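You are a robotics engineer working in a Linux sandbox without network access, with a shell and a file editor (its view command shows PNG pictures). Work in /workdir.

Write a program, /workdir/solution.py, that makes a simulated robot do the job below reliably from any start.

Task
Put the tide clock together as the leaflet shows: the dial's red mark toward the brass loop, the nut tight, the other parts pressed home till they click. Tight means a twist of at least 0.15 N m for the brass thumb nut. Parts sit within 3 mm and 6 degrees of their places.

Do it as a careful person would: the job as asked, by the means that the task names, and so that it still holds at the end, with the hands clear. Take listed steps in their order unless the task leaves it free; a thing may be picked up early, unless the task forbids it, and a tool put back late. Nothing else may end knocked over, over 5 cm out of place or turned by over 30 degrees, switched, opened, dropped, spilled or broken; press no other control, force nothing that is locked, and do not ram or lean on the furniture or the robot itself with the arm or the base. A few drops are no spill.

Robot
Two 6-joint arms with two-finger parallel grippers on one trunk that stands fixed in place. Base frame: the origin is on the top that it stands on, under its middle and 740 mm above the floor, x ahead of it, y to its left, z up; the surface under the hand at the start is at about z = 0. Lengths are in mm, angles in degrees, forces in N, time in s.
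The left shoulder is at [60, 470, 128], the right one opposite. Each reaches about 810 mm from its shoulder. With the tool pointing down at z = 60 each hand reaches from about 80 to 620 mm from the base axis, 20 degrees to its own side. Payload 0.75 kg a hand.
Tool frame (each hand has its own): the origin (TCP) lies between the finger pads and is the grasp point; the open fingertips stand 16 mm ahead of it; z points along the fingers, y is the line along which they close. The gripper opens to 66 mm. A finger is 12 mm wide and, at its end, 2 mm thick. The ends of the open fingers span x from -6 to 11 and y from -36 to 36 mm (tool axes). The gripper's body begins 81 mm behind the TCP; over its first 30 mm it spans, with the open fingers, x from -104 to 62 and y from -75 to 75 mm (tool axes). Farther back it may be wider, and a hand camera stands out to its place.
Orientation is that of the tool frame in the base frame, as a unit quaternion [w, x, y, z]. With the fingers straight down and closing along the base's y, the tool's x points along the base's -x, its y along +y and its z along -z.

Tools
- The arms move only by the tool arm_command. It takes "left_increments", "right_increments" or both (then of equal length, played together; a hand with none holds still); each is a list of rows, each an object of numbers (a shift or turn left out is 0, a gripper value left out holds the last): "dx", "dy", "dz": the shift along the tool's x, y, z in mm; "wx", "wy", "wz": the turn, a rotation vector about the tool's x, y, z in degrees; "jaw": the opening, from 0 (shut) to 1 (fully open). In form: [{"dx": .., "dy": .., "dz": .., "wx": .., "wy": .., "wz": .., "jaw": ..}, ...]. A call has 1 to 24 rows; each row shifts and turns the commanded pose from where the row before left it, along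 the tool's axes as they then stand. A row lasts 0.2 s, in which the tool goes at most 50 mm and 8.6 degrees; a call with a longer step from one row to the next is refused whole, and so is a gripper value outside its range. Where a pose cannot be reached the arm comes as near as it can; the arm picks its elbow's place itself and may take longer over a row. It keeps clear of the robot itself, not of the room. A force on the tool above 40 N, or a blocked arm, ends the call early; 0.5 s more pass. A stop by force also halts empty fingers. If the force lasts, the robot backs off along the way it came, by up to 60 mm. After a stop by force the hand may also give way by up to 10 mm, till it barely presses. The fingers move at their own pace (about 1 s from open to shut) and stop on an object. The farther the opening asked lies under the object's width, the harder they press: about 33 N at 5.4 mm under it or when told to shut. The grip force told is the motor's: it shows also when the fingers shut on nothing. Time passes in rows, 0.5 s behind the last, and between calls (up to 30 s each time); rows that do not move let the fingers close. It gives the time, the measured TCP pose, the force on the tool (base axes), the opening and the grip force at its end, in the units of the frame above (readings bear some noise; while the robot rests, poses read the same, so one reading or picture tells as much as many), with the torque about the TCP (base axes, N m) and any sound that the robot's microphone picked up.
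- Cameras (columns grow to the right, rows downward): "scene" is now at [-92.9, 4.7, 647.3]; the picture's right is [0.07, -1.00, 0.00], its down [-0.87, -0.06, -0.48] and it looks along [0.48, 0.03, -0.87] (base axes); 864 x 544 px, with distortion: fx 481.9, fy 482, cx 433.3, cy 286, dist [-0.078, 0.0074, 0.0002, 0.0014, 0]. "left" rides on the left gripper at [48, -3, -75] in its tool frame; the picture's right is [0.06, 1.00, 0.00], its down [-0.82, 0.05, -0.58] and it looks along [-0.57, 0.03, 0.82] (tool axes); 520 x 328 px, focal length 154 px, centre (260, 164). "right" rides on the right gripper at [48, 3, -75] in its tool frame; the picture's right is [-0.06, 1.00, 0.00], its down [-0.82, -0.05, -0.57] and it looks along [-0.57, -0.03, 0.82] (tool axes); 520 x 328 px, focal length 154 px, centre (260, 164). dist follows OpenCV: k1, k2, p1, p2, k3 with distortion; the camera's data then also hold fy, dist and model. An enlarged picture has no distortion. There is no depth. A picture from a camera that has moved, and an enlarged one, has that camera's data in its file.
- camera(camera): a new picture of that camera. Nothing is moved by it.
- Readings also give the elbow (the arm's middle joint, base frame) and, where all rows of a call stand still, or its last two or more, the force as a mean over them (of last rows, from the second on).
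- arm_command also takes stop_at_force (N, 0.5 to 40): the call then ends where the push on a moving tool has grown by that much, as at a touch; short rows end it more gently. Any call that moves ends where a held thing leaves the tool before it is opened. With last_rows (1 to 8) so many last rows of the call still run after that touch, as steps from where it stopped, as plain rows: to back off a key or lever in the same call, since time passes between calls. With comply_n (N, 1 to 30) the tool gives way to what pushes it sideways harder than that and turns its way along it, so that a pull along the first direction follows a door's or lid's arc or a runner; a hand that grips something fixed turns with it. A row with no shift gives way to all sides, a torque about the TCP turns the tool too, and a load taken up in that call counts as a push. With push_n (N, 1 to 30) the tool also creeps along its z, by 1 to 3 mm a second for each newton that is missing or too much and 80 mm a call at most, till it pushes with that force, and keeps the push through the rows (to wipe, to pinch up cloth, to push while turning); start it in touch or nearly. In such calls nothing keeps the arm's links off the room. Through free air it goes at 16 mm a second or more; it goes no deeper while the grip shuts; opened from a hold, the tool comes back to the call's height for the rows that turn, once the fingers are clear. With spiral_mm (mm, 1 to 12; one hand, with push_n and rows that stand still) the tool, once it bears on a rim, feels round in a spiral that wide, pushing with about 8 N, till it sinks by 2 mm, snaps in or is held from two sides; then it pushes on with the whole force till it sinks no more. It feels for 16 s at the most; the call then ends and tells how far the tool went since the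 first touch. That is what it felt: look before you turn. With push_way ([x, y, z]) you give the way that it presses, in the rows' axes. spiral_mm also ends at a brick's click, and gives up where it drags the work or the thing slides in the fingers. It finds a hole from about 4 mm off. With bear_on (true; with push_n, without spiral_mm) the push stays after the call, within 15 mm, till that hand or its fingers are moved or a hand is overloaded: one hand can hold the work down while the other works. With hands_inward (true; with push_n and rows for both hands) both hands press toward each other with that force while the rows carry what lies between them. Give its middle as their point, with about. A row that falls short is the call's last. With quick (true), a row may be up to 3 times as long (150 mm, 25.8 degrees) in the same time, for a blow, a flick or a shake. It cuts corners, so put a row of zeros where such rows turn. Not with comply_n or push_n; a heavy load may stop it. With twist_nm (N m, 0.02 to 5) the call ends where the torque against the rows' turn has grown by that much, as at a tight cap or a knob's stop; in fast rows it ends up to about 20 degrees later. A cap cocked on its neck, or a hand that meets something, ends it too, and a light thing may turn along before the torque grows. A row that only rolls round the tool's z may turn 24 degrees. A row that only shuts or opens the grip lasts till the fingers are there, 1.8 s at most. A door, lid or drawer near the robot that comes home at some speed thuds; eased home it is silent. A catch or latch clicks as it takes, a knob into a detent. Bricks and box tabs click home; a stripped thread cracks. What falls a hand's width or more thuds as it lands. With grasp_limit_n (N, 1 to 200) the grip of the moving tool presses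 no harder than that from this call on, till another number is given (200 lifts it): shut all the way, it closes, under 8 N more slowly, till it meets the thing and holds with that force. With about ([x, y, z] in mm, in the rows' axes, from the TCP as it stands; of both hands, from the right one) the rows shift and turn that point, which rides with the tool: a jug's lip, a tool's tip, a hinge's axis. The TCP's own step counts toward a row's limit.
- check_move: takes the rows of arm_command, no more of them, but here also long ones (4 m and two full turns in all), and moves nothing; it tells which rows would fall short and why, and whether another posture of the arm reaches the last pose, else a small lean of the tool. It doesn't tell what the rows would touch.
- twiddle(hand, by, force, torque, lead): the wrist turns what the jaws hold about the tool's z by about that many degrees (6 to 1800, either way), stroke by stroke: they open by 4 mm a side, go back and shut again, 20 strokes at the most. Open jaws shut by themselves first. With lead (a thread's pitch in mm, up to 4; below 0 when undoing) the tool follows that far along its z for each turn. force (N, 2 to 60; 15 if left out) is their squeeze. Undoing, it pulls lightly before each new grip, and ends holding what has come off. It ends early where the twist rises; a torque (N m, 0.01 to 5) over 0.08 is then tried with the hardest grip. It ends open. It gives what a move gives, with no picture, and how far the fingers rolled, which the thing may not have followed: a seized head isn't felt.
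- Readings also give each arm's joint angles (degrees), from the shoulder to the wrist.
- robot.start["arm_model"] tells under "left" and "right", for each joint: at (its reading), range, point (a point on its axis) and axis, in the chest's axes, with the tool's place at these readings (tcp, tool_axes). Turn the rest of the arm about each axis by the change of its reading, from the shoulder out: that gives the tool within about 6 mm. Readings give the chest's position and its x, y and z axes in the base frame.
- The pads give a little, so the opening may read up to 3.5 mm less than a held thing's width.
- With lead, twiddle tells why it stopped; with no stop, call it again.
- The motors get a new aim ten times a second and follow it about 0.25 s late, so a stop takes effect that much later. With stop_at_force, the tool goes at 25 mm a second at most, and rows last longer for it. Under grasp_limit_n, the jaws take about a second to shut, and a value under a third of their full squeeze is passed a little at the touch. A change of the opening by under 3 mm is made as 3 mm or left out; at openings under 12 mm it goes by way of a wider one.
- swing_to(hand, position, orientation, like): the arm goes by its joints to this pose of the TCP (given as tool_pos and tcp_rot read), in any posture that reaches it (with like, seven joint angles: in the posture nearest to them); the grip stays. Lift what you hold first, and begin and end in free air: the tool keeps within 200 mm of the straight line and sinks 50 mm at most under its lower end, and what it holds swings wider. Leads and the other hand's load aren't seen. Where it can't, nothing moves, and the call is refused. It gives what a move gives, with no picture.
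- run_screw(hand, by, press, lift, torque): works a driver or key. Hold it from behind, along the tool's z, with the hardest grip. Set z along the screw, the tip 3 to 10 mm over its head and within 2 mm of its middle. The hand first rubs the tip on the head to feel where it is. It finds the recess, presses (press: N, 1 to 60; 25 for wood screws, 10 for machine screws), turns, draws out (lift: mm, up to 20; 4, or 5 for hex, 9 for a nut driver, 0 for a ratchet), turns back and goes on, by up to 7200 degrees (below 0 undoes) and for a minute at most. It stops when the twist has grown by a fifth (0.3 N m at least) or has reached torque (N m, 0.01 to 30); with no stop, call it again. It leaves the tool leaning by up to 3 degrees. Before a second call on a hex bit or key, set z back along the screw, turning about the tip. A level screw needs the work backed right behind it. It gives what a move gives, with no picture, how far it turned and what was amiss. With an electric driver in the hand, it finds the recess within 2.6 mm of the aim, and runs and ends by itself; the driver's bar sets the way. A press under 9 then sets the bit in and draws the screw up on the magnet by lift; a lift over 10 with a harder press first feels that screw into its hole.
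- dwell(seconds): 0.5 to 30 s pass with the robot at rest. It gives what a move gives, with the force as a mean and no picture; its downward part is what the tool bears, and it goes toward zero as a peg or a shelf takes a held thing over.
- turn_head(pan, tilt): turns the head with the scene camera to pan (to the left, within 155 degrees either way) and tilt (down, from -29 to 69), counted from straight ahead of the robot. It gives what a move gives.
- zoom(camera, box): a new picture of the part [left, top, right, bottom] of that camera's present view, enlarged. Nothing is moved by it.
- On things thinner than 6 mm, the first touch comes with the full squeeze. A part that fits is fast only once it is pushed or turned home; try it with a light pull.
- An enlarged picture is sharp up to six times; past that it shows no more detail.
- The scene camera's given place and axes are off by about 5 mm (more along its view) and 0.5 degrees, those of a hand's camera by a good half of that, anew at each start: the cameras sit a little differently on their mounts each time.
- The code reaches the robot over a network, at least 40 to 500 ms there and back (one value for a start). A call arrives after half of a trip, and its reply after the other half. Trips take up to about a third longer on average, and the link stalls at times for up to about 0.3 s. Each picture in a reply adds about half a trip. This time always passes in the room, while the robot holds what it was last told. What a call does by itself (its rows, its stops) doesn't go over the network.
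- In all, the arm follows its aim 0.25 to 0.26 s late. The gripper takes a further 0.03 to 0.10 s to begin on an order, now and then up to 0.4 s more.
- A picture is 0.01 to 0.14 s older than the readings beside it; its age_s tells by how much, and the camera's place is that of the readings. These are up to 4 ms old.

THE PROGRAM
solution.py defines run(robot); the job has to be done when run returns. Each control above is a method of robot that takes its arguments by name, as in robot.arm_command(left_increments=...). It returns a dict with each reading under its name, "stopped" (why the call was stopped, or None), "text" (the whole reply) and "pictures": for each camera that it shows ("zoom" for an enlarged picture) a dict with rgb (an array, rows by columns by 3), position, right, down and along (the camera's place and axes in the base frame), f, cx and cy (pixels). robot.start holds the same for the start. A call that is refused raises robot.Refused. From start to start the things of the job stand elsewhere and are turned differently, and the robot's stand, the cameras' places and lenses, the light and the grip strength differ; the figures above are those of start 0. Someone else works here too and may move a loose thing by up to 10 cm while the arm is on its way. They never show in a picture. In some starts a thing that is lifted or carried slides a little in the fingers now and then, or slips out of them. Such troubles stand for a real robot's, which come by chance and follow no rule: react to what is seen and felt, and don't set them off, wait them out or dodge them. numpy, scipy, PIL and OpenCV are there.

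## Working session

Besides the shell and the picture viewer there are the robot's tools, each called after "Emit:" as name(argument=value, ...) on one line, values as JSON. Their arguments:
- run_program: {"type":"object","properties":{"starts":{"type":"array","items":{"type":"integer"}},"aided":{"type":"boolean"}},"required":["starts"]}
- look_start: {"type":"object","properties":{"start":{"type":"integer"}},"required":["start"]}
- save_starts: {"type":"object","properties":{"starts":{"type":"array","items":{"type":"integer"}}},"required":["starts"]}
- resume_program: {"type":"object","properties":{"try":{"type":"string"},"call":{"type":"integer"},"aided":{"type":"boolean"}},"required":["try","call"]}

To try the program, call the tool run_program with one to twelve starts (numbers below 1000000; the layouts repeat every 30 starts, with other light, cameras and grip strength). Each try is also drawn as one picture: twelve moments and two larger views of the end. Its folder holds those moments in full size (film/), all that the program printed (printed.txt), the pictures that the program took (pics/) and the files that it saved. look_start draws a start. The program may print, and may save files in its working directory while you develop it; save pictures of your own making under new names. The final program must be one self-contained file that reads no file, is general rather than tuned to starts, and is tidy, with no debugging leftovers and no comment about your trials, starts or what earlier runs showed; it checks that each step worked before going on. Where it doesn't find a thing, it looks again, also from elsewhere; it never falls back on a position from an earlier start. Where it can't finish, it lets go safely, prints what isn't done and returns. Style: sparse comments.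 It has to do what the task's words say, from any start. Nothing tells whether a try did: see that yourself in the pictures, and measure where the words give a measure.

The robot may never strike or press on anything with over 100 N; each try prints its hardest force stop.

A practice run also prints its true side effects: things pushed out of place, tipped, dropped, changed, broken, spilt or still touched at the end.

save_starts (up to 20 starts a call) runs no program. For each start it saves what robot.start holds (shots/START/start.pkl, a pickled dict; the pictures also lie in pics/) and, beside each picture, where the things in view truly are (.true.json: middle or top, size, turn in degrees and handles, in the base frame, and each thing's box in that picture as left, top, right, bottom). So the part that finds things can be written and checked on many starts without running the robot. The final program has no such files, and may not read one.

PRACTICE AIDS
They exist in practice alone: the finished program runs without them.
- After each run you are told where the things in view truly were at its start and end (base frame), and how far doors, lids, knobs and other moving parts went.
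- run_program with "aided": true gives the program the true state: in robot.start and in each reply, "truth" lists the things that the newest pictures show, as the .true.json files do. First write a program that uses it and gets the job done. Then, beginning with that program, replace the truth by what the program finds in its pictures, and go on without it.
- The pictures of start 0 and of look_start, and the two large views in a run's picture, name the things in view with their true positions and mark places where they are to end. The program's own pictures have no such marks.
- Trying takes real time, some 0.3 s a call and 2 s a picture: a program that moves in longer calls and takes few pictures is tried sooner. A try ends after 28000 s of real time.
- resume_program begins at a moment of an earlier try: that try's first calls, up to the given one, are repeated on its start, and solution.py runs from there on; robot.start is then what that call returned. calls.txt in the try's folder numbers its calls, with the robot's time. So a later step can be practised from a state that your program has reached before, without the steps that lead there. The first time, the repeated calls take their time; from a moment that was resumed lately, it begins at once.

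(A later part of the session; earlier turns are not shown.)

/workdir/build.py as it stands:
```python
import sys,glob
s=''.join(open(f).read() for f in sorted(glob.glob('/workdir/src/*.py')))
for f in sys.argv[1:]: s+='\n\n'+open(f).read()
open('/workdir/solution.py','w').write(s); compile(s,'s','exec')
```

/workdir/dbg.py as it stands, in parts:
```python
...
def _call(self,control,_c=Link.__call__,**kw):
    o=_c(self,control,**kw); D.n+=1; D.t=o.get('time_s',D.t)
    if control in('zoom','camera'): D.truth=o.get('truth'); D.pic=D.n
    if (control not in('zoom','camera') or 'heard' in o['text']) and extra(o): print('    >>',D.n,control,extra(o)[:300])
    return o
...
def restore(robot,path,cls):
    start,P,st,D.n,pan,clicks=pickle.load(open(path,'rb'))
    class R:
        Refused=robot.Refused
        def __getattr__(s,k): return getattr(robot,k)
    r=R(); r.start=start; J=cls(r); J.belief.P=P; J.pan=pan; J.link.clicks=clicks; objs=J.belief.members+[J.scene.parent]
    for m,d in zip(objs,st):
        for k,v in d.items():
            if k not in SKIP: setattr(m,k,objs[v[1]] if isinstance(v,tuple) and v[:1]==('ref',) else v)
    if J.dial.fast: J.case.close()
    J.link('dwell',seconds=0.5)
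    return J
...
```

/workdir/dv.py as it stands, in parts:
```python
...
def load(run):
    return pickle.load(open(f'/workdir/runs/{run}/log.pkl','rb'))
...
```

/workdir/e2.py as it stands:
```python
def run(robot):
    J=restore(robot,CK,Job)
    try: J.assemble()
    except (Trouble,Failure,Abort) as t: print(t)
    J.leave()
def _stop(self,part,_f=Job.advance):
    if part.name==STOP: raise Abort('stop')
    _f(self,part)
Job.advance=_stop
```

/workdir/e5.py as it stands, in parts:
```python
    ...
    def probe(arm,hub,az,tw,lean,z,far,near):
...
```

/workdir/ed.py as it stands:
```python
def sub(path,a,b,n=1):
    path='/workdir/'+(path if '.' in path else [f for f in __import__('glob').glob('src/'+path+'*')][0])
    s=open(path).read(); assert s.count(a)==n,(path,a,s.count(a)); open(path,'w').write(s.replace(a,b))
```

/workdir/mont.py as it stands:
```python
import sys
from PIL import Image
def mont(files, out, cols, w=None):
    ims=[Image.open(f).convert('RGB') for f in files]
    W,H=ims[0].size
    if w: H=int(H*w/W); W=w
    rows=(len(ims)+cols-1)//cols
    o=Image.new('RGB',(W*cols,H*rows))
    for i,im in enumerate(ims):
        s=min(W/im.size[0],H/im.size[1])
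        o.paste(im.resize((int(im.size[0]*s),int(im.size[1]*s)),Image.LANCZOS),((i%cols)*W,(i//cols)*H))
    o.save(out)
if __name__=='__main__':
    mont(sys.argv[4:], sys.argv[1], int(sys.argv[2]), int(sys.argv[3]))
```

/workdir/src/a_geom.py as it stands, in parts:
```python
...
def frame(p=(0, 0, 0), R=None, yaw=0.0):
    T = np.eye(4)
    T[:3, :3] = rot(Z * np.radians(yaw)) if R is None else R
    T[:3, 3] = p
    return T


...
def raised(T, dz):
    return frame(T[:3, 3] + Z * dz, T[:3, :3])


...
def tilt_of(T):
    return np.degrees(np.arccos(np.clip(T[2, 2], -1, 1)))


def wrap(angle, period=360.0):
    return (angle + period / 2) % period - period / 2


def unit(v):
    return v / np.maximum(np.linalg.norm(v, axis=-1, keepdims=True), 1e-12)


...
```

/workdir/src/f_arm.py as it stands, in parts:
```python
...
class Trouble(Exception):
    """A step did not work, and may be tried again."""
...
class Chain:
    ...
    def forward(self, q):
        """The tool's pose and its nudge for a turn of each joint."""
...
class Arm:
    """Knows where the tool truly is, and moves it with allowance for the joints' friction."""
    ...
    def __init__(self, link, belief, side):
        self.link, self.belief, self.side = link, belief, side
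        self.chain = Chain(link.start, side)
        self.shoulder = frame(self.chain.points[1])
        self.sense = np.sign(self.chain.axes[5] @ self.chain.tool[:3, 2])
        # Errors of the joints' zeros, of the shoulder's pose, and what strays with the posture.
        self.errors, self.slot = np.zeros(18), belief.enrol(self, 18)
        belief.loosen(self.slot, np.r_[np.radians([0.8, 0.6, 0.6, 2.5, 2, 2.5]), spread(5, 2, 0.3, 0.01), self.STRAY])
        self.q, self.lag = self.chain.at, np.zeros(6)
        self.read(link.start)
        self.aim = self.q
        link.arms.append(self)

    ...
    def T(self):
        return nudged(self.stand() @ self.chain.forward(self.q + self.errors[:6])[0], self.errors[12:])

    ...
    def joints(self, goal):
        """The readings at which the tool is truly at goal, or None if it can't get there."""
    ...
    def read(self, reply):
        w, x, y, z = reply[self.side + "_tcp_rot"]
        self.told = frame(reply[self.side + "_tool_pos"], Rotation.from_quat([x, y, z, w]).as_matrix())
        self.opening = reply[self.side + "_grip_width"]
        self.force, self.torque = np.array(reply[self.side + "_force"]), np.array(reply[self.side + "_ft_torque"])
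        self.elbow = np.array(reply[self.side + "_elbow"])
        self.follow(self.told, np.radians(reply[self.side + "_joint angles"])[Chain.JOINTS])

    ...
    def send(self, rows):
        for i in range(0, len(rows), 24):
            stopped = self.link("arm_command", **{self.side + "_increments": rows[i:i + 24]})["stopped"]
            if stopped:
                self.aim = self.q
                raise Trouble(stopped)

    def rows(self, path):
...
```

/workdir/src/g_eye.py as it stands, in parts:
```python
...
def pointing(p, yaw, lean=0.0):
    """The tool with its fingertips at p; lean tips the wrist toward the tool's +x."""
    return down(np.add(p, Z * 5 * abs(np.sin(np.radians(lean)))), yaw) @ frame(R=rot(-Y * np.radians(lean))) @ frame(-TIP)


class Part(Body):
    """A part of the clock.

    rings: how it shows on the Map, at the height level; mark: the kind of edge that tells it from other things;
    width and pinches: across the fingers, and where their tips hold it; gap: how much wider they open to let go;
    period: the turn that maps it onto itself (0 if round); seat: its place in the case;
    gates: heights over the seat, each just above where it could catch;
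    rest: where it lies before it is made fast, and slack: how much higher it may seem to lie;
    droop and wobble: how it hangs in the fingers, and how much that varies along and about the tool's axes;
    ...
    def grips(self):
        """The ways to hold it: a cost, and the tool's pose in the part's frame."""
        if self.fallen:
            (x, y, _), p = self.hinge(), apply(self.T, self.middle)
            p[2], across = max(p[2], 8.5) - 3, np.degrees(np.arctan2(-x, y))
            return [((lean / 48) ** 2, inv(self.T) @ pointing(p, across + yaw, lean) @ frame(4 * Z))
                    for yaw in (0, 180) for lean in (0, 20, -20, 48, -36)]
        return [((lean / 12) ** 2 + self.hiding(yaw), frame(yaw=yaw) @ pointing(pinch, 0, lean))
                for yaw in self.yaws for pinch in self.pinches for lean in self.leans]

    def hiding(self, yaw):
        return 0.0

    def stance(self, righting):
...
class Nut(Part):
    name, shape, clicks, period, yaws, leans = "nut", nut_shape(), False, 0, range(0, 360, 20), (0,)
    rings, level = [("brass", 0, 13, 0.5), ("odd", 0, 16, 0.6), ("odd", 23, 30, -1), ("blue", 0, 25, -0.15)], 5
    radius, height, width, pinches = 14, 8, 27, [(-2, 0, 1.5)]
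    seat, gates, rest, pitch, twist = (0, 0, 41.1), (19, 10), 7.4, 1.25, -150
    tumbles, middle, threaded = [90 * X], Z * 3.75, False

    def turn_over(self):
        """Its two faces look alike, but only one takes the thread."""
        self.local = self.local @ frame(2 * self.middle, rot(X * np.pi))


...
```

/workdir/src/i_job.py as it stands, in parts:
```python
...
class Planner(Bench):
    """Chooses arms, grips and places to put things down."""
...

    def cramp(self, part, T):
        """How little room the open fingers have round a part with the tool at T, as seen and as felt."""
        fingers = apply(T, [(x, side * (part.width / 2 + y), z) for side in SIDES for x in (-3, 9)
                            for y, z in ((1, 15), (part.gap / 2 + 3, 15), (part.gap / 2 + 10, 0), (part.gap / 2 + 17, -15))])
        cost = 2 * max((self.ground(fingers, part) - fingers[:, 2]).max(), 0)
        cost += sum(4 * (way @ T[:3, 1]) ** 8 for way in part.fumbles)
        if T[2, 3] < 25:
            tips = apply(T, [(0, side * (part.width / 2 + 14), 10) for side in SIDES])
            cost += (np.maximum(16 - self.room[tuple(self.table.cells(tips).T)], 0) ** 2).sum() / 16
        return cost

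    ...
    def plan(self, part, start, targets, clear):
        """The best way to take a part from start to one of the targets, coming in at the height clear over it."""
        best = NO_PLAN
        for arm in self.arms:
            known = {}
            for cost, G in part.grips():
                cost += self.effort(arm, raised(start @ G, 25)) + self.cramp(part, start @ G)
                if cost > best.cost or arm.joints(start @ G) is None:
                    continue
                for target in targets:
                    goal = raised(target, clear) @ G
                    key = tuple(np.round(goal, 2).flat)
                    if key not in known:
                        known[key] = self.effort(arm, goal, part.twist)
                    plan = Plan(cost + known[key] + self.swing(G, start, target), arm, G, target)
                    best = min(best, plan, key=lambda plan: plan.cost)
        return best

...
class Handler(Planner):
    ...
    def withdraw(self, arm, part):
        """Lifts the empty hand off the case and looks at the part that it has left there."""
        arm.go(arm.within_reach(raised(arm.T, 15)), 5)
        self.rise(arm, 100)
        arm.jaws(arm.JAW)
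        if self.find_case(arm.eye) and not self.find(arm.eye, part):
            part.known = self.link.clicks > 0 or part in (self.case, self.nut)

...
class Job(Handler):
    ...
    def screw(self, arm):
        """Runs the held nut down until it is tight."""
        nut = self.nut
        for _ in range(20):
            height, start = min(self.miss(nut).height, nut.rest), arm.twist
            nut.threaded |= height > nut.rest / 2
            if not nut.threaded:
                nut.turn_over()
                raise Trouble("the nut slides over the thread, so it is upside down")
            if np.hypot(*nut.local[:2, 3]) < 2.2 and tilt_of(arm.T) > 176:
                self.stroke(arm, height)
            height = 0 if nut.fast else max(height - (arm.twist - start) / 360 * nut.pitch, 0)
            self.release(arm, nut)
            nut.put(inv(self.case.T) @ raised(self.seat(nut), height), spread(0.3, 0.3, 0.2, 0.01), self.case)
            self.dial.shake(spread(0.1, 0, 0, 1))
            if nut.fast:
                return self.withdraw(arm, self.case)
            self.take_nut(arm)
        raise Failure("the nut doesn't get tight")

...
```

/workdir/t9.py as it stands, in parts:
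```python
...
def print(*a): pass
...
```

Emit:
run_program(starts=[105])

```text
start 105: the program ran to its end; ended at 125 s after 395 calls; force stops 0; side effects: none; picture: runs/041_start105/film.png
truly, at the start (base frame, mm): tide clock case middle [345.0, 91.0, 21.0], turned -94.0 degrees; tide dial middle [358.0, 368.0, 6.0], turned 135.0 degrees; clock cell middle [169.0, 19.0, 7.0], turned 108.0 degrees; clock movement middle [88.0, 313.0, 23.0], turned -86.0 degrees; brass thumb nut middle [134.0, 114.0, 4.0], turned -27.0 degrees; red clock hand middle [102.0, -54.0, 6.0], turned 40.0 degrees; blue clock rim middle [369.0, -135.0, 9.0], turned 10.0 degrees; cell cradle middle [205.0, -65.0, 7.0], turned -90.0 degrees; leaflet middle [589.0, 70.0, 133.0], turned -90.0 degrees; green hopper middle [405.0, -325.0, 25.0], turned -90.0 degrees; white sleeve middle [310.0, -340.0, 11.0], turned -90.0 degrees; grounds tray middle [210.0, -359.0, 19.0], turned -180.0 degrees; cone burr middle [320.0, -420.0, 13.0], turned -90.0 degrees; ring burr middle [410.0, -420.0, 10.0], turned -90.0 degrees
truly, at the end (base frame, mm): tide clock case middle [345.0, 91.0, 21.0], turned -94.0 degrees; tide dial middle [358.0, 368.0, 6.0], turned 135.0 degrees; clock cell middle [169.0, 19.0, 7.0], turned 108.0 degrees; clock movement middle [88.0, 313.0, 23.0], turned -86.0 degrees; brass thumb nut middle [134.0, 114.0, 4.0], turned -27.0 degrees; red clock hand middle [102.0, -54.0, 6.0], turned 40.0 degrees; blue clock rim middle [369.0, -135.0, 9.0], turned 10.0 degrees; grounds tray middle [210.0, -359.0, 19.0], turned -180.0 degrees; white sleeve middle [310.0, -340.0, 11.0], turned -90.0 degrees; cone burr middle [320.0, -420.0, 13.0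], turned -90.0 degrees; green hopper middle [405.0, -325.0, 25.0], turned -90.0 degrees; ring burr middle [410.0, -420.0, 10.0], turned -90.0 degrees; cell cradle middle [205.0, -65.0, 7.0], turned -90.0 degrees; table mill box middle [370.0, -540.0, 95.0], turned -90.0 degrees
-70 lean 0 z 20 150  162  166  166  148  136  144  160  166  167  154 
shoulder az -70 lean 10 z 20 134  153  156  158  141  127  135  150  156  158  138 
shoulder az -70 lean 18 z 20 125  142  150  150  135  117  127  144  148  148  130 
shoulder az -70 lean 0 z 100 116  130  133  112   98  112  122  132  129  103   90 
shoulder az -45 lean 0 z 20 150  167  174  174  151  134  146  169  174  173  155 
shoulder az -45 lean 10 z 20 134  157  163  165  141  125  138  159  163  163  141 
shoulder az -45 lean 18 z 20 123  148  157  156  134  117  129  150  156  155  133 
shoulder az -45 lean 0 z 100  99  109  113  142  129   93  107  112  108  115   90 
shoulder az -20 lean 0 z 20 150  173  175  168  144  133  151  176  173  167  156 
shoulder az -20 lean 10 z 20 141  162  166  157  135  124  141  167  164  157  134 
shoulder az -20 lean 18 z 20 134  155  160  147  126  119  135  158  156  149  126 
shoulder az -20 lean 0 z 100  90   99  122  138  121  117   95  104  128  131  113 
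shoulder az 0 lean 0 z 20 154  169  171  171  153  135  150  169  171  170  156 
shoulder az 0 lean 10 z 20 141  159  162  162  144  125  141  159  162  160  146 
shoulder az 0 lean 18 z 20 131  150  154  153  135  118  133  151  154  151  136 
shoulder az 0 lean 0 z 100 102  109  141  141  130  118  106  122  144  135  126 
mast az 90 lean 0 z 20  85  105  108   86  134  136  112  108  111   91   82 
mast az 90 lean 18 z 20 None  95   98   75   87   92   77   95  101   85   63 
mast az 90 lean 0 z 100  76   68   92   75   57  130  125   81   92   75   51 
mast az 60 lean 0 z 20  78   85   99  107  106   94   95  126   99  107  109 
mast az 60 lean 18 z 20  73   58   88   96   94   85   69   83   89   96  None
mast az 60 lean 0 z 100  50   54   63   80   81   68   48  107   69   82   82 
mast az 30 lean 0 z 20 106   88   82  100  107  105  105   87  122  100  107 
mast az 30 lean 18 z 20  96   81   56   90   95   94   92   77   76   88  None
mast az 30 lean 0 z 100 106?  54   52   63   69   70   69   48   98   58   71 
mast az 0 lean 0 z 20 103  104   76   76   96  105  103  103  107   92   96 
mast az 0 lean 18 z 20  93   92   69   72   89   95   94   91   65   64   83 
mast az 0 lean 0 z 100  87?  68   41   41   61   69   69   64   82   64   54 
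mast az -40 lean 0 z 20 None None None None None None None None None None None
mast az -40 lean 18 z 20 None None None None None None None None None None None
mast az -40 lean 0 z 100 None None None None None None None None None None None
```

```bash
cd /workdir && head -12 runs/041_start105/printed.txt; python3 -c "
import json
o=json.load(open('runs/041_start105/probe.json'))
print(o[3]); print(o[200])"; python3 mont.py v/a.png 1 860 runs/039_start105/pics/$(ls runs/039_start105/pics | grep scene | head -2 | tail -1); ls runs/039_start105/film | head -20
```

```text
shoulder az -110 lean 0 z 20 152  173  175  172  144  135  150  172  174  164  156 
shoulder az -110 lean 10 z 20 138  164  166  162  135  124  139  162  163  154  134 
shoulder az -110 lean 18 z 20 131  153  157   90!  90! 116  133  154  156  145  125 
shoulder az -110 lean 0 z 100 123  138  150  144  125  119  130  144  148  131  119 
shoulder az -90 lean 0 z 20 151  170  170  157  142  134  150  170  168  154  154 
shoulder az -90 lean 10 z 20 142  162  160  148  135  125  143  161  157  144  128 
shoulder az -90 lean 18 z 20 133  153  153  141  125  117   90!  90! 152  135  121 
shoulder az -90 lean 0 z 100 125  137  146  131  115  118  130  141  143  120  104 
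shoulder az -70 lean 0 z 20 150  162  166  166  148  136  144  160  166  167  154 
shoulder az -70 lean 10 z 20 134  153  156  158  141  127  135  150  156  158  138 
shoulder az -70 lean 18 z 20 125  142  150  150  135  117  127  144  148  148  130 
shoulder az -70 lean 0 z 100 116  130  133  112   98  112  122  132  129  103   90 
['left', [60, 470], -110, -45, 0, 20, 172.0, False, "left hand would fall short: row 5 (row 5: the arm would meet the robot's body; short by 82.0 mm and 0.0 degrees; no clear posture reaches the last pose from here)"]
['left', [60, 470], -20, -90, 18, 20, 160.0, False, "left hand would fall short: row 5 (row 5: the arm would meet the robot's body; short by 70.0 mm and 0.0 degrees; no clear posture reaches the last pose from here)"]
00_0s.png
01_19s.png
02_38s.png
03_63s.png
04_88s.png
05_105s.png
06_122s.png
07_145s.png
08_174s.png
09_217s.png
10_231s.png
11_250s.png
```

```bash
cd /workdir && cp -r src old/src_v7 && cat > /tmp/p.py <<'EOF'
exec(open('ed.py').read())
sub('f_','''        for i in range(0, len(rows), 24):
            stopped = self.link("arm_command", **{self.side + "_increments": rows[i:i + 24]})["stopped"]
            if stopped:
                self.aim = self.q
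                raise Trouble(stopped)
''','''        """Plays rows. Where they aren't played in full, the aim is taken anew from the readings."""
        for i in range(0, len(rows), 24):
            try:
                reply = self.link("arm_command", **{self.side + "_increments": rows[i:i + 24]})
                if "out of reach" in reply["text"] and not reply["stopped"]:
                    raise Trouble(f"the {self.side} arm has fallen short")
            except Trouble:
                self.aim = self.q - self.lag
                raise
            if reply["stopped"]:
                self.aim = self.q
                raise Trouble(reply["stopped"])

    def clears(self, goal):
        """Whether the tool can come down to goal without meeting the robot's own body."""
        key, above, there = tuple(np.round(goal, 1).flat), self.joints(raised(goal, 60)), self.joints(goal)
        if key not in self.checked and above is not None and there is not None:
            rows = self.rows([self.chain.forward(q)[0] for q in (*np.linspace(self.aim, above, 4)[1:], there)])[0]
            self.checked[key] = "short" not in self.link("check_move", **{self.side + "_increments": rows})["text"]
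        return self.checked.get(key, False)
''')
sub('f_','''        self.q, self.lag = self.chain.at, np.zeros(6)
''','''        self.q, self.lag, self.checked = self.chain.at, np.zeros(6), {}
''')
sub('i_','''    def cramp(self, part, T):
''','''    def squeeze(self, arm, T):
        """How little room the robot's own body leaves the gripper at T."""
        way = min((np.r_[xy - T[:2, 3], 0] for xy in (arm.shoulder[:2, 3], self.MAST)), key=np.linalg.norm)
        if np.linalg.norm(way) > 220:
            return 0.0
        return next((cost for room, cost in ((10, 0), (4, 6), (0, 20)) if arm.clears(frame(room * unit(way)) @ T)), np.inf)

    def cramp(self, part, T):
''')
sub('i_','''                if cost > best.cost or arm.joints(start @ G) is None:
                    continue
''','''                if cost >= best.cost or arm.joints(start @ G) is None:
                    continue
                cost += self.squeeze(arm, start @ G)
''')
EOF
python3 /tmp/p.py && cat > e4.py <<'EOF'
CK='/workdir/runs/039_start105/ck_movement1.pkl'; STOP='dial'
EOF
sed -i "s/^    if J.dial.fast: J.case.close()/    for a in J.arms: a.checked={}\n    if J.dial.fast: J.case.close()/" dbg.py
sed -i "s/if (control not in('zoom','camera') or 'heard' in o\['text'\]) and extra(o)/if (control not in('zoom','camera') or 'heard' in o['text']) and extra(o) and 'every row' not in o['text']/" dbg.py
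python3 build.py dbg.py e2.py e4.py
```

```text
(no output)
```

Emit:
resume_program(try="039_start105", call=87)

```text
start 105: the program ran to its end; ended at 205 s after 93 calls; force stops 0; side effects: none; picture: runs/042_start105/film.png
truly, at the start (base frame, mm): tide clock case middle [345.0, 91.0, 21.0], turned -94.0 degrees; tide dial middle [358.0, 368.0, 6.0], turned 135.0 degrees; clock cell middle [169.0, 19.0, 7.0], turned 108.0 degrees; clock movement middle [88.0, 313.0, 23.0], turned -86.0 degrees; brass thumb nut middle [134.0, 114.0, 4.0], turned -27.0 degrees; red clock hand middle [102.0, -54.0, 6.0], turned 40.0 degrees; blue clock rim middle [369.0, -135.0, 9.0], turned 10.0 degrees; cell cradle middle [205.0, -65.0, 7.0], turned -90.0 degrees; leaflet middle [589.0, 70.0, 133.0], turned -90.0 degrees; green hopper middle [405.0, -325.0, 25.0], turned -90.0 degrees; white sleeve middle [310.0, -340.0, 11.0], turned -90.0 degrees; grounds tray middle [210.0, -359.0, 19.0], turned -180.0 degrees; cone burr middle [320.0, -420.0, 13.0], turned -90.0 degrees; ring burr middle [410.0, -420.0, 10.0], turned -90.0 degrees
truly, at the end (base frame, mm): tide clock case middle [345.0, 91.0, 21.0], turned -94.0 degrees; tide dial middle [358.0, 368.0, 6.0], turned 135.0 degrees; clock cell middle [381.0, 88.0, 21.0], turned -94.0 degrees; clock movement middle [330.0, 92.0, 35.0], turned -94.0 degrees; brass thumb nut middle [134.0, 114.0, 4.0], turned -27.0 degrees; red clock hand middle [102.0, -54.0, 6.0], turned 40.0 degrees; blue clock rim middle [369.0, -135.0, 9.0], turned 10.0 degrees; grounds tray middle [210.0, -359.0, 19.0], turned -180.0 degrees; white sleeve middle [310.0, -340.0, 11.0], turned -90.0 degrees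; cone burr middle [320.0, -420.0, 13.0], turned -90.0 degrees; green hopper middle [405.0, -325.0, 25.0], turned -90.0 degrees; ring burr middle [410.0, -420.0, 10.0], turned -90.0 degrees; cell cradle middle [205.0, -65.0, 7.0], turned -90.0 degrees; table mill box middle [370.0, -540.0, 95.0], turned -90.0 degrees
undone ['dial', 'nut', 'hand', 'rim']
```

```bash
cd /workdir && cut -c1-220 runs/042_start105/log.txt | head -60
```

```text
===== movement 2
CHECKPOINT movement2 call 88
  ## locate case call 89 t 123
    look 1 scene case sup 0.95 mark 0.97 n 377 chi 0 [0.0 -0.0 0.0 | -0.0 -0.0 -0.0] at [335.   92.4  -0. ] -94.4 tilt 0  
  ## locate movement call 90 t 123
    look 2 scene movement sup 0.93 mark 0.86 n 106 chi 2 [0.0 0.0 -0.1 | -0.0 -0.0 0.0] at [ 93.  313.2  -0.1] 4.4 tilt 0  
  ## bring movement call 91 t 123
    >> 92 check_move left hand would fall short: row 4 (row 4: the arm would meet the robot's body; short by 55.0 mm and 0.0 degrees; no clear posture reaches the last pose from here; it does with the tool turned by [18.
    >> 93 check_move left hand would fall short: row 4 (row 4: the arm would meet the robot's body; short by 44.0 mm and 0.0 degrees; no clear posture reaches the last pose from here; it does with the tool turned by [9.0
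    >> 94 check_move left hand would fall short: row 4 (row 4: the arm would meet the robot's body; short by 35.0 mm and 0.0 degrees; no clear posture reaches the last pose from here; it does with the tool turned by [9.0
    >> 95 check_move left hand would fall short: row 4 (row 4: the arm would meet the robot's body; short by 61.0 mm and 0.0 degrees; no clear posture reaches the last pose from here; it does with the tool turned by [17.
    >> 96 check_move left hand would fall short: row 4 (row 4: the arm would meet the robot's body; short by 51.0 mm and 0.0 degrees; no clear posture reaches the last pose from here; it does with the tool turned by [15.
    >> 97 check_move left hand would fall short: row 4 (row 4: the arm would meet the robot's body; short by 44.0 mm and 0.0 degrees; no clear posture reaches the last pose from here; it does with the tool turned by [9.0
    >> 98 check_move left hand would fall short: row 4 (row 4: the arm would meet the robot's body; short by 45.0 mm and 0.0 degrees; no clear posture reaches the last pose from here; it does with the tool turned by [15.
    >> 99 check_move left hand would fall short: row 4 (row 4: the arm would meet the robot's body; short by 31.0 mm and 0.0 degrees; no clear posture reaches the last pose from here; it does with the tool turned by [9.0
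    >> 100 check_move left hand would fall short: row 4 (row 4: the arm would meet the robot's body; short by 19.0 mm and 0.0 degrees; no clear posture reaches the last pose from here; it does with the tool turned by [9.
    >> 101 check_move left hand would fall short: row 3, 4 (row 3: the arm would meet the robot's body; short by 4.0 mm and 0.0 degrees; no clear posture reaches the last pose from here; it does with the tool turned by [
    >> 102 check_move left hand would fall short: row 4 (row 4: the arm would meet the robot's body; short by 55.0 mm and 0.0 degrees; no clear posture reaches the last pose from here; it does with the tool turned by [14
    >> 103 check_move left hand would fall short: row 4 (row 4: the arm would meet the robot's body; short by 48.0 mm and 0.0 degrees; no clear posture reaches the last pose from here; it does with the tool turned by [8.
    >> 104 check_move left hand would fall short: row 4 (row 4: the arm would meet the robot's body; short by 44.0 mm and 0.0 degrees; no clear posture reaches the last pose from here; it does with the tool turned by [8.
    >> 105 check_move left hand would fall short: row 4 (row 4: the arm would meet the robot's body; short by 27.0 mm and 0.0 degrees; no clear posture reaches the last pose from here; it does with the tool turned by [8.
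    >> 107 check_move left hand would fall short: row 4 (row 4: the arm would meet the robot's body; short by 61.0 mm and 0.0 degrees; no clear posture reaches the last pose from here; it does with the tool turned by [30
    >> 108 check_move left hand would fall short: row 4 (row 4: the arm would meet the robot's body; short by 48.0 mm and 0.0 degrees; no clear posture reaches the last pose from here; it does with the tool turned by [15
    >> 109 check_move left hand would fall short: row 4 (row 4: the arm would meet the robot's body; short by 39.0 mm and 0.0 degrees; no clear posture reaches the last pose from here; it does with the tool turned by [15
    >> 110 check_move left hand would fall short: row 4 (row 4: the arm would meet the robot's body; short by 51.0 mm and 0.0 degrees; no clear posture reaches the last pose from here; it does with the tool turned by [15
    >> 111 check_move left hand would fall short: row 4 (row 4: the arm would meet the robot's body; short by 36.0 mm and 0.0 degrees; no clear posture reaches the last pose from here; it does with the tool turned by [15
    >> 112 check_move left hand would fall short: row 4 (row 4: the arm would meet the robot's body; short by 27.0 mm and 0.0 degrees; no clear posture reaches the last pose from here; it does with the tool turned by [15
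    >> 113 check_move left hand would fall short: row 4 (row 4: the arm would meet the robot's body; short by 63.0 mm and 2.0 degrees; no clear posture reaches the last pose from here; it does with the tool turned by [29
    >> 114 check_move left hand would fall short: row 4 (row 4: the arm would meet the robot's body; short by 54.0 mm and 0.0 degrees; no clear posture reaches the last pose from here; it does with the tool turned by [15
    >> 115 check_move left hand would fall short: row 4 (row 4: the arm would meet the robot's body; short by 48.0 mm and 0.0 degrees; no clear posture reaches the last pose from here; it does with the tool turned by [15
    >> 116 check_move left hand would fall short: row 4 (row 4: the arm would meet the robot's body; short by 45.0 mm and 0.0 degrees; no clear posture reaches the last pose from here; it does with the tool turned by [14
    >> 117 check_move left hand would fall short: row 4 (row 4: the arm would meet the robot's body; short by 34.0 mm and 0.0 degrees; no clear posture reaches the last pose from here; it does with the tool turned by [14
    >> 119 check_move left hand would fall short: row 3, 4 (row 3: the arm would meet the robot's body; short by 6.0 mm and 4.0 degrees; no clear posture reaches the last pose from here; it does with the tool turned by [
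    >> 120 check_move left hand would fall short: row 4 (row 4: the arm would meet the robot's body; short by 58.0 mm and 0.0 degrees; no clear posture reaches the last pose from here; it does with the tool turned by [28
    >> 121 check_move left hand would fall short: row 4 (row 4: the arm would meet the robot's body; short by 52.0 mm and 0.0 degrees; no clear posture reaches the last pose from here; it does with the tool turned by [14
    >> 123 check_move left hand would fall short: row 4 (row 4: the arm would meet the robot's body; short by 4.0 mm and 0.0 degrees; no clear posture reaches the last pose from here; it does with the tool turned by [9.0
    >> 124 check_move left hand would fall short: row 4 (row 4: the arm would meet the robot's body; short by 4.0 mm and 0.0 degrees; no clear posture reaches the last pose from here; it does with the tool turned by [9.0
    plan movement [ 93. 313.] -> [335.  92.] cost 12.2 left lean 10 10 twists [2, 33] span 512
    plan movement [ 93. 313.] -> [170.  35.] cost 12.1 left lean 10 10 twists [2, 6] span 501
    >> 127 check_move left hand would fall short: row 4 (row 4: the arm would meet the robot's body; short by 60.0 mm and 1.0 degrees; no clear posture reaches the last pose from here; it does with the tool turned by [15
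    >> 128 check_move left hand would fall short: row 4 (row 4: the arm would meet the robot's body; short by 52.0 mm and 0.0 degrees; no clear posture reaches the last pose from here; it does with the tool turned by [9.
    >> 129 check_move left hand would fall short: row 4 (row 4: the arm would meet the robot's body; short by 28.0 mm and 0.0 degrees; no clear posture reaches the last pose from here; it does with the tool turned by [9.
    >> 130 check_move left hand would fall short: row 4 (row 4: the arm would meet the robot's body; short by 24.0 mm and 0.0 degrees; no clear posture reaches the last pose from here; it does with the tool turned by [15
    >> 131 check_move left hand would fall short: row 4 (row 4: the arm would meet the robot's body; short by 13.0 mm and 0.0 degrees; no clear posture reaches the last pose from here; it does with the tool turned by [15
    >> 132 check_move left hand would fall short: row 4 (row 4: the arm would meet the robot's body; short by 13.0 mm and 0.0 degrees; no clear posture reaches the last pose from here; it does with the tool turned by [9.
    plan movement [ 93. 313.] -> [ 198. -155.] cost 17.8 left lean 18 18 twists [1, 162] span 581
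    plan movement [ 93. 313.] -> [182. 172.] cost 12.1 left lean 10 10 twists [2, -4] span 379
    plan movement [ 93. 313.] -> [ 150. -180.] cost 49.2 left lean 18 18 twists [-50, 169] span 596
    plan movement [ 93. 313.] -> [142. 202.] cost 12.1 left lean 10 10 twists [2, 7] span 338
    >> 134 check_move left hand would fall short: row 3, 4 (row 3: the arm would meet the robot's body; short by 19.0 mm and 7.0 degrees; no clear posture reaches the last pose from here; it does with the tool turned by 
    >> 135 check_move left hand would fall short: row 3, 4 (row 3: the arm would meet the robot's body; short by 15.0 mm and 6.0 degrees; no clear posture reaches the last pose from here; it does with the tool turned by 
    >> 136 check_move left hand would fall short: row 3, 4 (row 3: the arm would meet the robot's body; short by 11.0 mm and 4.0 degrees; no clear posture reaches the last pose from here; it does with the tool turned by 
    plan movement [ 93. 313.] -> [ 232. -192.] cost inf
  ## pick left movement  call 136 t 123
    look 3 left movement sup 0.96 mark 0.90 n 100 chi 2 [0.9 0.0 0.0 | 0.0 -0.1 0.0] at [ 93.9 313.2   0. ] 4.4 tilt 0  
    look 4 left movement sup 0.98 mark 0.93 n 106 chi 1 [0.1 0.0 0.4 | 0.1 0.0 -0.0] at [ 93.3 313.2   0.3] 4.3 tilt 0  
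      step 143 l [-0.2 -0.6 2.0 | 0.1 -0.0 0.0] z 24.9 F [-0.1  0.4  1.1]
      step 144 l [-0.2 0.6 0.2 | 0.7 0.2 0.0] z 21.0 F [ 0.  -0.4  1.4]
      step 145 l [-0.2 0.2 -0.0 | 0.5 0.1 -0.1] z 20.9 F [ 1.5 -1.7 -0.2]
    grasp movement 52.8 [-0.2 -0.2 0.1 | 0.5 0.1 -0.2]
```

```bash
cd /workdir && cat > /tmp/p.py <<'EOF'
exec(open('ed.py').read())
sub('c_' if 'class Part' in open('src/c_parts.py').read() else 'g_','''        return [((lean / 12) ** 2 + self.hiding(yaw), frame(yaw=yaw) @ pointing(pinch, 0, lean))
                for yaw in self.yaws for pinch in self.pinches for lean in self.leans]

    def hiding(self, yaw):
        return 0.0
''','''        return [(self.drawback(yaw, lean), frame(yaw=yaw) @ pointing(pinch, 0, lean))
                for lean in self.leans for yaw in self.yaws for pinch in self.pinches]

    def drawback(self, yaw, lean):
        return (lean / 12) ** 2
''')
sub('g_','''    def hiding(self, yaw):
        return (wrap(yaw - 90, 180) / 25) ** 2
''','''    def drawback(self, yaw, lean):
        return super().drawback(yaw, lean) + (wrap(yaw - 90, 180) / 25) ** 2
''')
sub('g_','''0, range(0, 360, 20), (0,)
''','''0, range(0, 360, 20), (0, 15, -15)
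''')
sub('g_','''    def turn_over(self):
''','''    def drawback(self, yaw, lean):
        return abs(lean)

    def turn_over(self):
''')
EOF
python3 /tmp/p.py; grep -n "CHECKPOINT nut" runs/039_start*/log.txt; cat > e4.py <<'EOF'
CK='/workdir/runs/039_start98/ck_nut1.pkl'; STOP='hand'
Nut.leans=(15,-15)
EOF
python3 build.py dbg.py e2.py e4.py
```

```text
runs/039_start100/log.txt:228:CHECKPOINT nut1 call 219
runs/039_start103/log.txt:221:CHECKPOINT nut1 call 198
runs/039_start104/log.txt:207:CHECKPOINT nut1 call 197
runs/039_start107/log.txt:235:CHECKPOINT nut1 call 220
runs/039_start108/log.txt:235:CHECKPOINT nut1 call 221
runs/039_start91/log.txt:208:CHECKPOINT nut1 call 197
runs/039_start94/log.txt:219:CHECKPOINT nut1 call 196
runs/039_start96/log.txt:226:CHECKPOINT nut1 call 219
runs/039_start97/log.txt:196:CHECKPOINT nut1 call 186
runs/039_start98/log.txt:207:CHECKPOINT nut1 call 194
runs/039_start99/log.txt:208:CHECKPOINT nut1 call 194
```

Emit:
resume_program(try="039_start98", call=194)

```text
start 98: the program ran to its end; ended at 427 s after 217 calls; force stops 0; side effects: none; picture: runs/043_start98/film.png
truly, at the start (base frame, mm): tide clock case middle [335.0, 166.0, 21.0], turned -102.0 degrees; tide dial middle [386.0, 442.0, 6.0], turned -75.0 degrees; clock cell middle [150.0, 229.0, 7.0], turned -49.0 degrees; clock movement middle [230.0, 402.0, 23.0], turned -126.0 degrees; brass thumb nut middle [35.0, 288.0, 4.0], turned -162.0 degrees; red clock hand middle [100.0, 153.0, 6.0], turned -78.0 degrees; blue clock rim middle [335.0, -96.0, 9.0], turned -86.0 degrees; cell cradle middle [205.0, -15.0, 7.0], turned -90.0 degrees; leaflet middle [572.0, 73.0, 133.0], turned -88.0 degrees; green hopper middle [405.0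, -275.0, 25.0], turned -90.0 degrees; white sleeve middle [310.0, -290.0, 11.0], turned -90.0 degrees; grounds tray middle [210.0, -309.0, 19.0], turned -180.0 degrees; cone burr middle [320.0, -370.0, 13.0], turned -90.0 degrees; ring burr middle [410.0, -370.0, 10.0], turned -90.0 degrees
truly, at the end (base frame, mm): tide clock case middle [334.0, 170.0, 21.0], turned -101.0 degrees; tide dial middle [320.0, 172.0, 35.0], turned -101.0 degrees; clock cell middle [369.0, 163.0, 21.0], turned -101.0 degrees; clock movement middle [320.0, 173.0, 35.0], turned -101.0 degrees; brass thumb nut middle [320.0, 173.0, 45.0], turned -15.0 degrees; red clock hand middle [100.0, 153.0, 6.0], turned -78.0 degrees; blue clock rim middle [335.0, -96.0, 9.0], turned -86.0 degrees; grounds tray middle [210.0, -309.0, 19.0], turned -180.0 degrees; white sleeve middle [310.0, -290.0, 11.0], turned -90.0 degrees; cone burr middle [320.0, -370.0, 13.0], turned -90.0 degrees; green hopper middle [405.0, -275.0, 25.0], turned -90.0 degrees; table mill box middle [370.0, -490.0, 95.0], turned -90.0 degrees; ring burr middle [410.0, -370.0, 10.0], turned -90.0 degrees; cell cradle middle [205.0, -15.0, 7.0], turned -90.0 degrees
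undone ['hand', 'rim']
```

```bash
cd /workdir && grep -v check_move runs/043_start98/log.txt | cut -c1-200 | head -75; grep -c check_move runs/043_start98/log.txt
```

```text
===== nut 2
CHECKPOINT nut2 call 195
  ## locate case call 196 t 214
    look 1 scene dial sup 0.99 mark 1.00 n 170 chi 1 [0.0 0.0 0.1 | 0.0 -0.0 -0.0] at [318.1 167.8  28.9] -101.7 tilt 0  
    look 2 scene case sup 0.96 mark 1.00 n 89 chi 0 [-0.0 -0.0 -0.0 | -0.0 -0.0 -0.0] at [318.1 168.1  -0. ] -101.9 tilt 0  
  ## locate nut call 197 t 214
    look 3 scene nut sup 0.97 mark 0.97 n 104 chi 3 [-0.0 -0.0 0.1 | 0.0 0.0 0.0] at [ 32.8 285.7   0.1] 0.0 tilt 0  
  ## bring nut call 198 t 214
    plan nut [ 33. 286.] -> [318. 168.] cost 15.2 left lean 15 15 twists [-10, -111] span 394
    plan nut [ 33. 286.] -> [142.   0.] cost 15.2 left lean 15 15 twists [-10, -104] span 463
    plan nut [ 33. 286.] -> [250.   0.] cost 15.2 left lean 15 15 twists [-10, -114] span 485
    plan nut [ 33. 286.] -> [165.  45.] cost 15.2 left lean 15 15 twists [-10, -120] span 412
    plan nut [ 33. 286.] -> [142. -50.] cost 15.2 left lean 15 15 twists [-10, -108] span 510
    plan nut [ 33. 286.] -> [215.  48.] cost 15.2 left lean 15 15 twists [-10, -113] span 428
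    plan nut [ 33. 286.] -> [298.  20.] cost 15.2 left lean 15 15 twists [-10, -108] span 492
  ## pick left nut  call 242 t 214
    look 4 left nut sup 0.65 mark 0.65 n 104 chi 2 [-0.0 -0.1 -0.4 | -0.0 -0.0 -0.0] at [ 32.8 285.7  -0.3] 0.0 tilt 0  
    look 5 left nut sup 0.79 mark 0.79 n 104 chi 2 [0.0 -0.1 0.1 | 0.0 0.0 -0.0] at [ 32.8 285.7   0.2] 0.0 tilt 0  
      step 249 l [0.5 -0.5 0.7 | 0.8 -0.1 0.3] z 20.0 F [-0.3  0.2  1.6]
      step 250 l [0.7 -0.3 -0.5 | 1.1 -0.2 0.3] z 16.8 F [1.3 2.  4.7]
      step 251 l [-0.7 -1.3 2.1 | 0.5 -0.4 -0.1] z 19.4 F [-0.2 -1.3 -1.2]
      step 252 l [0.6 -0.0 -0.4 | 1.1 -0.3 0.4] z 16.9 F [-0.5  1.  11.5]
    grasp nut 26.5 [-2.3 -0.4 -0.6 | 1.1 -0.1 0.4]
    look 6 left nut sup 0.81 mark 0.81 n 85 chi 4 [0.1 0.2 -0.0 | 2.6 -0.7 -0.0] at [ 31.7 286.6  24.9] 0.2 tilt 3  
    held True [0.1 0.1 0.1 | -1.1 2.4 -0.3] w 26.5
  ## insert left nut call 255 t 238
  ## approach left nut call 255 t 238
    look 7 left dial sup 0.94 mark 1.00 n 108 chi 2 [0.2 0.3 0.2 | -0.0 0.0 0.2] at [318.3 168.1  29.1] -101.4 tilt 0  
    look 8 left case sup 0.95 mark 1.00 n 61 chi 1 [-0.0 0.0 -0.0 | -0.0 -0.0 -0.2] at [318.1 168.3  -0.1] -101.8 tilt 0  
    look 9 left nut sup 0.85 mark 0.85 n 87 chi 2 [0.5 1.8 -2.3 | 7.0 -2.9 -1.1] at [318.4 165.8  70.2] 157.0 tilt 7 slip6 
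    held True [-2.4 -0.1 1.8 | 1.1 -7.4 1.3] w 26.5
    look 10 left dial sup 0.99 mark 1.00 n 108 chi 1 [-0.2 0.2 0.2 | -0.0 0.0 0.1] at [318.  168.2  29.1] -101.5 tilt 0  
    look 11 left case sup 0.93 mark 0.90 n 58 chi 1 [-0.0 0.1 -0.0 | -0.0 -0.0 -0.2] at [318.  168.5  -0. ] -101.9 tilt 0  
    look 12 left nut sup 0.84 mark 0.84 n 83 chi 4 [0.1 -0.0 0.5 | 1.3 -0.7 0.2] at [318.8 167.2  68.2] 158.4 tilt 2  
    held True [0.1 -0.1 -0.4 | 0.5 -1.4 0.0] w 26.5
      step 265 l [0.1 0.1 -0.9 | 0.4 -0.1 0.4] z 59.2 F [0.4 0.1 1.2]
      step 266 l [-0.6 0.8 -0.8 | 0.6 0.1 -0.1] z 55.9 F [-0.9  0.2  0.4]
      step 267 l [0.4 -0.6 2.4 | 0.3 -0.1 -0.0] z 55.8 F [ 0.2 -0.1  0.6]
      step 268 l [-1.8 0.8 -1.2 | 0.9 0.6 -0.4] z 52.1 F [-1.7  0.6  0.3]
      step 269 l [0.6 -0.3 -0.6 | 0.6 0.3 0.2] z 50.5 F [0.2 0.  0.2]
      step 270 l [-0.5 0.4 1.0 | 0.6 0.4 -0.2] z 52.1 F [ 3.2 -1.7 -1.9]
      step 271 l [-1.4 0.7 -1.2 | 0.7 0.8 0.1] z 49.8 F [-1.6  0.3 -0.4]
      step 272 l [-0.4 1.4 0.6 | 0.8 0.3 -0.2] z 51.7 F [ 1.9 -1.7 -1.8]
      step 273 l [0.4 0.4 0.3 | 0.5 0.2 -0.1] z 51.3 F [-0.2  1.5  0.4]
      step 274 l [-0.1 0.0 -0.7 | 0.6 0.6 -0.0] z 48.1 F [-0.5  0.4  0.3]
      step 275 l [0.3 -0.1 0.6 | 0.8 0.4 -0.4] z 46.2 F [-2.2  1.6  2.3]
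      step 276 l [0.0 -0.2 2.1 | 0.8 0.4 -0.5] z 45.8 F [-1.7  1.9  4.3]
      step 277 l [-0.2 -0.0 2.2 | 0.7 0.7 -0.3] z 45.5 F [-3.7  3.6  5.6]
  ## screw left call 277 t 268
  ## release left nut call 277 t 268
  ## take_nut left call 279 t 270
      roll 280 -69 twist -169 tq -0.022 F [ 0.1  0.6 -0.7] z 63.8 w 39.4
      roll 281 4 twist -166 tq 0.055 F [ 0.3  0.2 -0.5] z 63.9 w 39.4
      roll 282 4 twist -162 tq 0.068 F [ 1.2 -0.5 -0.2] z 63.8 w 39.4
    look 13 left dial sup 0.89 mark 1.00 n 139 chi 1 [-0.0 -0.2 -0.1 | -0.1 -0.1 -0.1] at [318.  168.   28.8] -101.7 tilt 0  
    look 14 left case sup 1.00 mark -1.00 n 46 chi 2 [-0.2 -0.0 0.0 | 0.0 0.1 0.0] at [317.8 168.3  -0. ] -101.9 tilt 0  
    look 15 left nut sup 0.62 mark 0.62 n 104 chi 29 [-1.1 -0.2 1.5 | 0.1 -0.1 0.0] at [316.9 168.2  47. ] -101.9 tilt 0  
      step 285 l [13.4 -3.2 11.5 | -1.2 -3.0 2.6] z 69.8 F [-4.9  1.2  0.8]
      step 286 l [3.2 3.1 0.0 | 0.4 -0.5 0.1] z 58.3 F [-0.6 -0.2  1.1]
      step 287 l [2.1 2.4 -0.1 | 0.2 -0.1 0.3] z 58.2 F [-1.1  0.6  0. ]
      step 288 l [1.3 0.4 0.7 | -0.1 -0.0 0.3] z 58.9 F [ 0.4  0.3 -0.1]
      step 289 l [1.0 0.1 0.7 | -0.2 -0.1 0.1] z 58.9 F [0.3 0.8 0.7]
      step 290 l [-0.2 -1.2 0.7 | -0.0 -0.1 -0.2] z 58.9 F [-0.4  0.7  0.8]
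      step 291 l [-0.6 -0.1 0.8 | 0.1 -0.0 -0.2] z 59.0 F [-1.6  0.1  0.8]
    grasp nut 26.5 [2.6 2.4 0.7 | 0.4 -0.1 0.2]
  ## stroke left  call 292 t 284
      roll 294 321 twist 159 tq 0.068 F [-0.5  0.7  8. ] z 57.6 w 26.5
  ## release left nut call 294 t 289
  ## take_nut left call 296 t 291
      roll 297 -329 twist -170 tq -0.020 F [ 0.   0.8 -0.2] z 58.4 w 39.4
      roll 298 4 twist -166 tq 0.021 F [ 0.   0.  -0.5] z 58.6 w 39.4
      roll 299 4 twist -163 tq 0.020 F [-0.2 -0.5  0.3] z 58.6 w 39.4
    look 16 left dial sup 0.89 mark 1.00 n 127 chi 5 [2.1 1.4 0.1 | -0.1 -0.1 0.5] at [319.9 169.4  29. ] -101.2 tilt 0  
    look 17 left case sup 0.88 mark 0.93 n 41 chi 3 [0.3 0.2 -0.1 | 0.0 -0.0 0.1] at [319.8 169.8  -0.1] -101.5 tilt 0  
    look 18 left nut sup 0.77 mark 0.77 n 104 chi 54 [-1.2 1.3 2.0 | -0.2 -0.1 -0.2] at [318.7 171.1  47.3] -101.7 tilt 0  BAD
30
```

```bash
cd /workdir && cat > /tmp/p.py <<'EOF'
exec(open('ed.py').read())
sub('i_','''            if nut.fast:
                return self.withdraw(arm, self.case)
''','''            if nut.fast or tilt_of(arm.T) < 174:
                return self.withdraw(arm, self.case)
''')
EOF
python3 /tmp/p.py; python3 build.py dbg.py
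```

```text
(no output)
```

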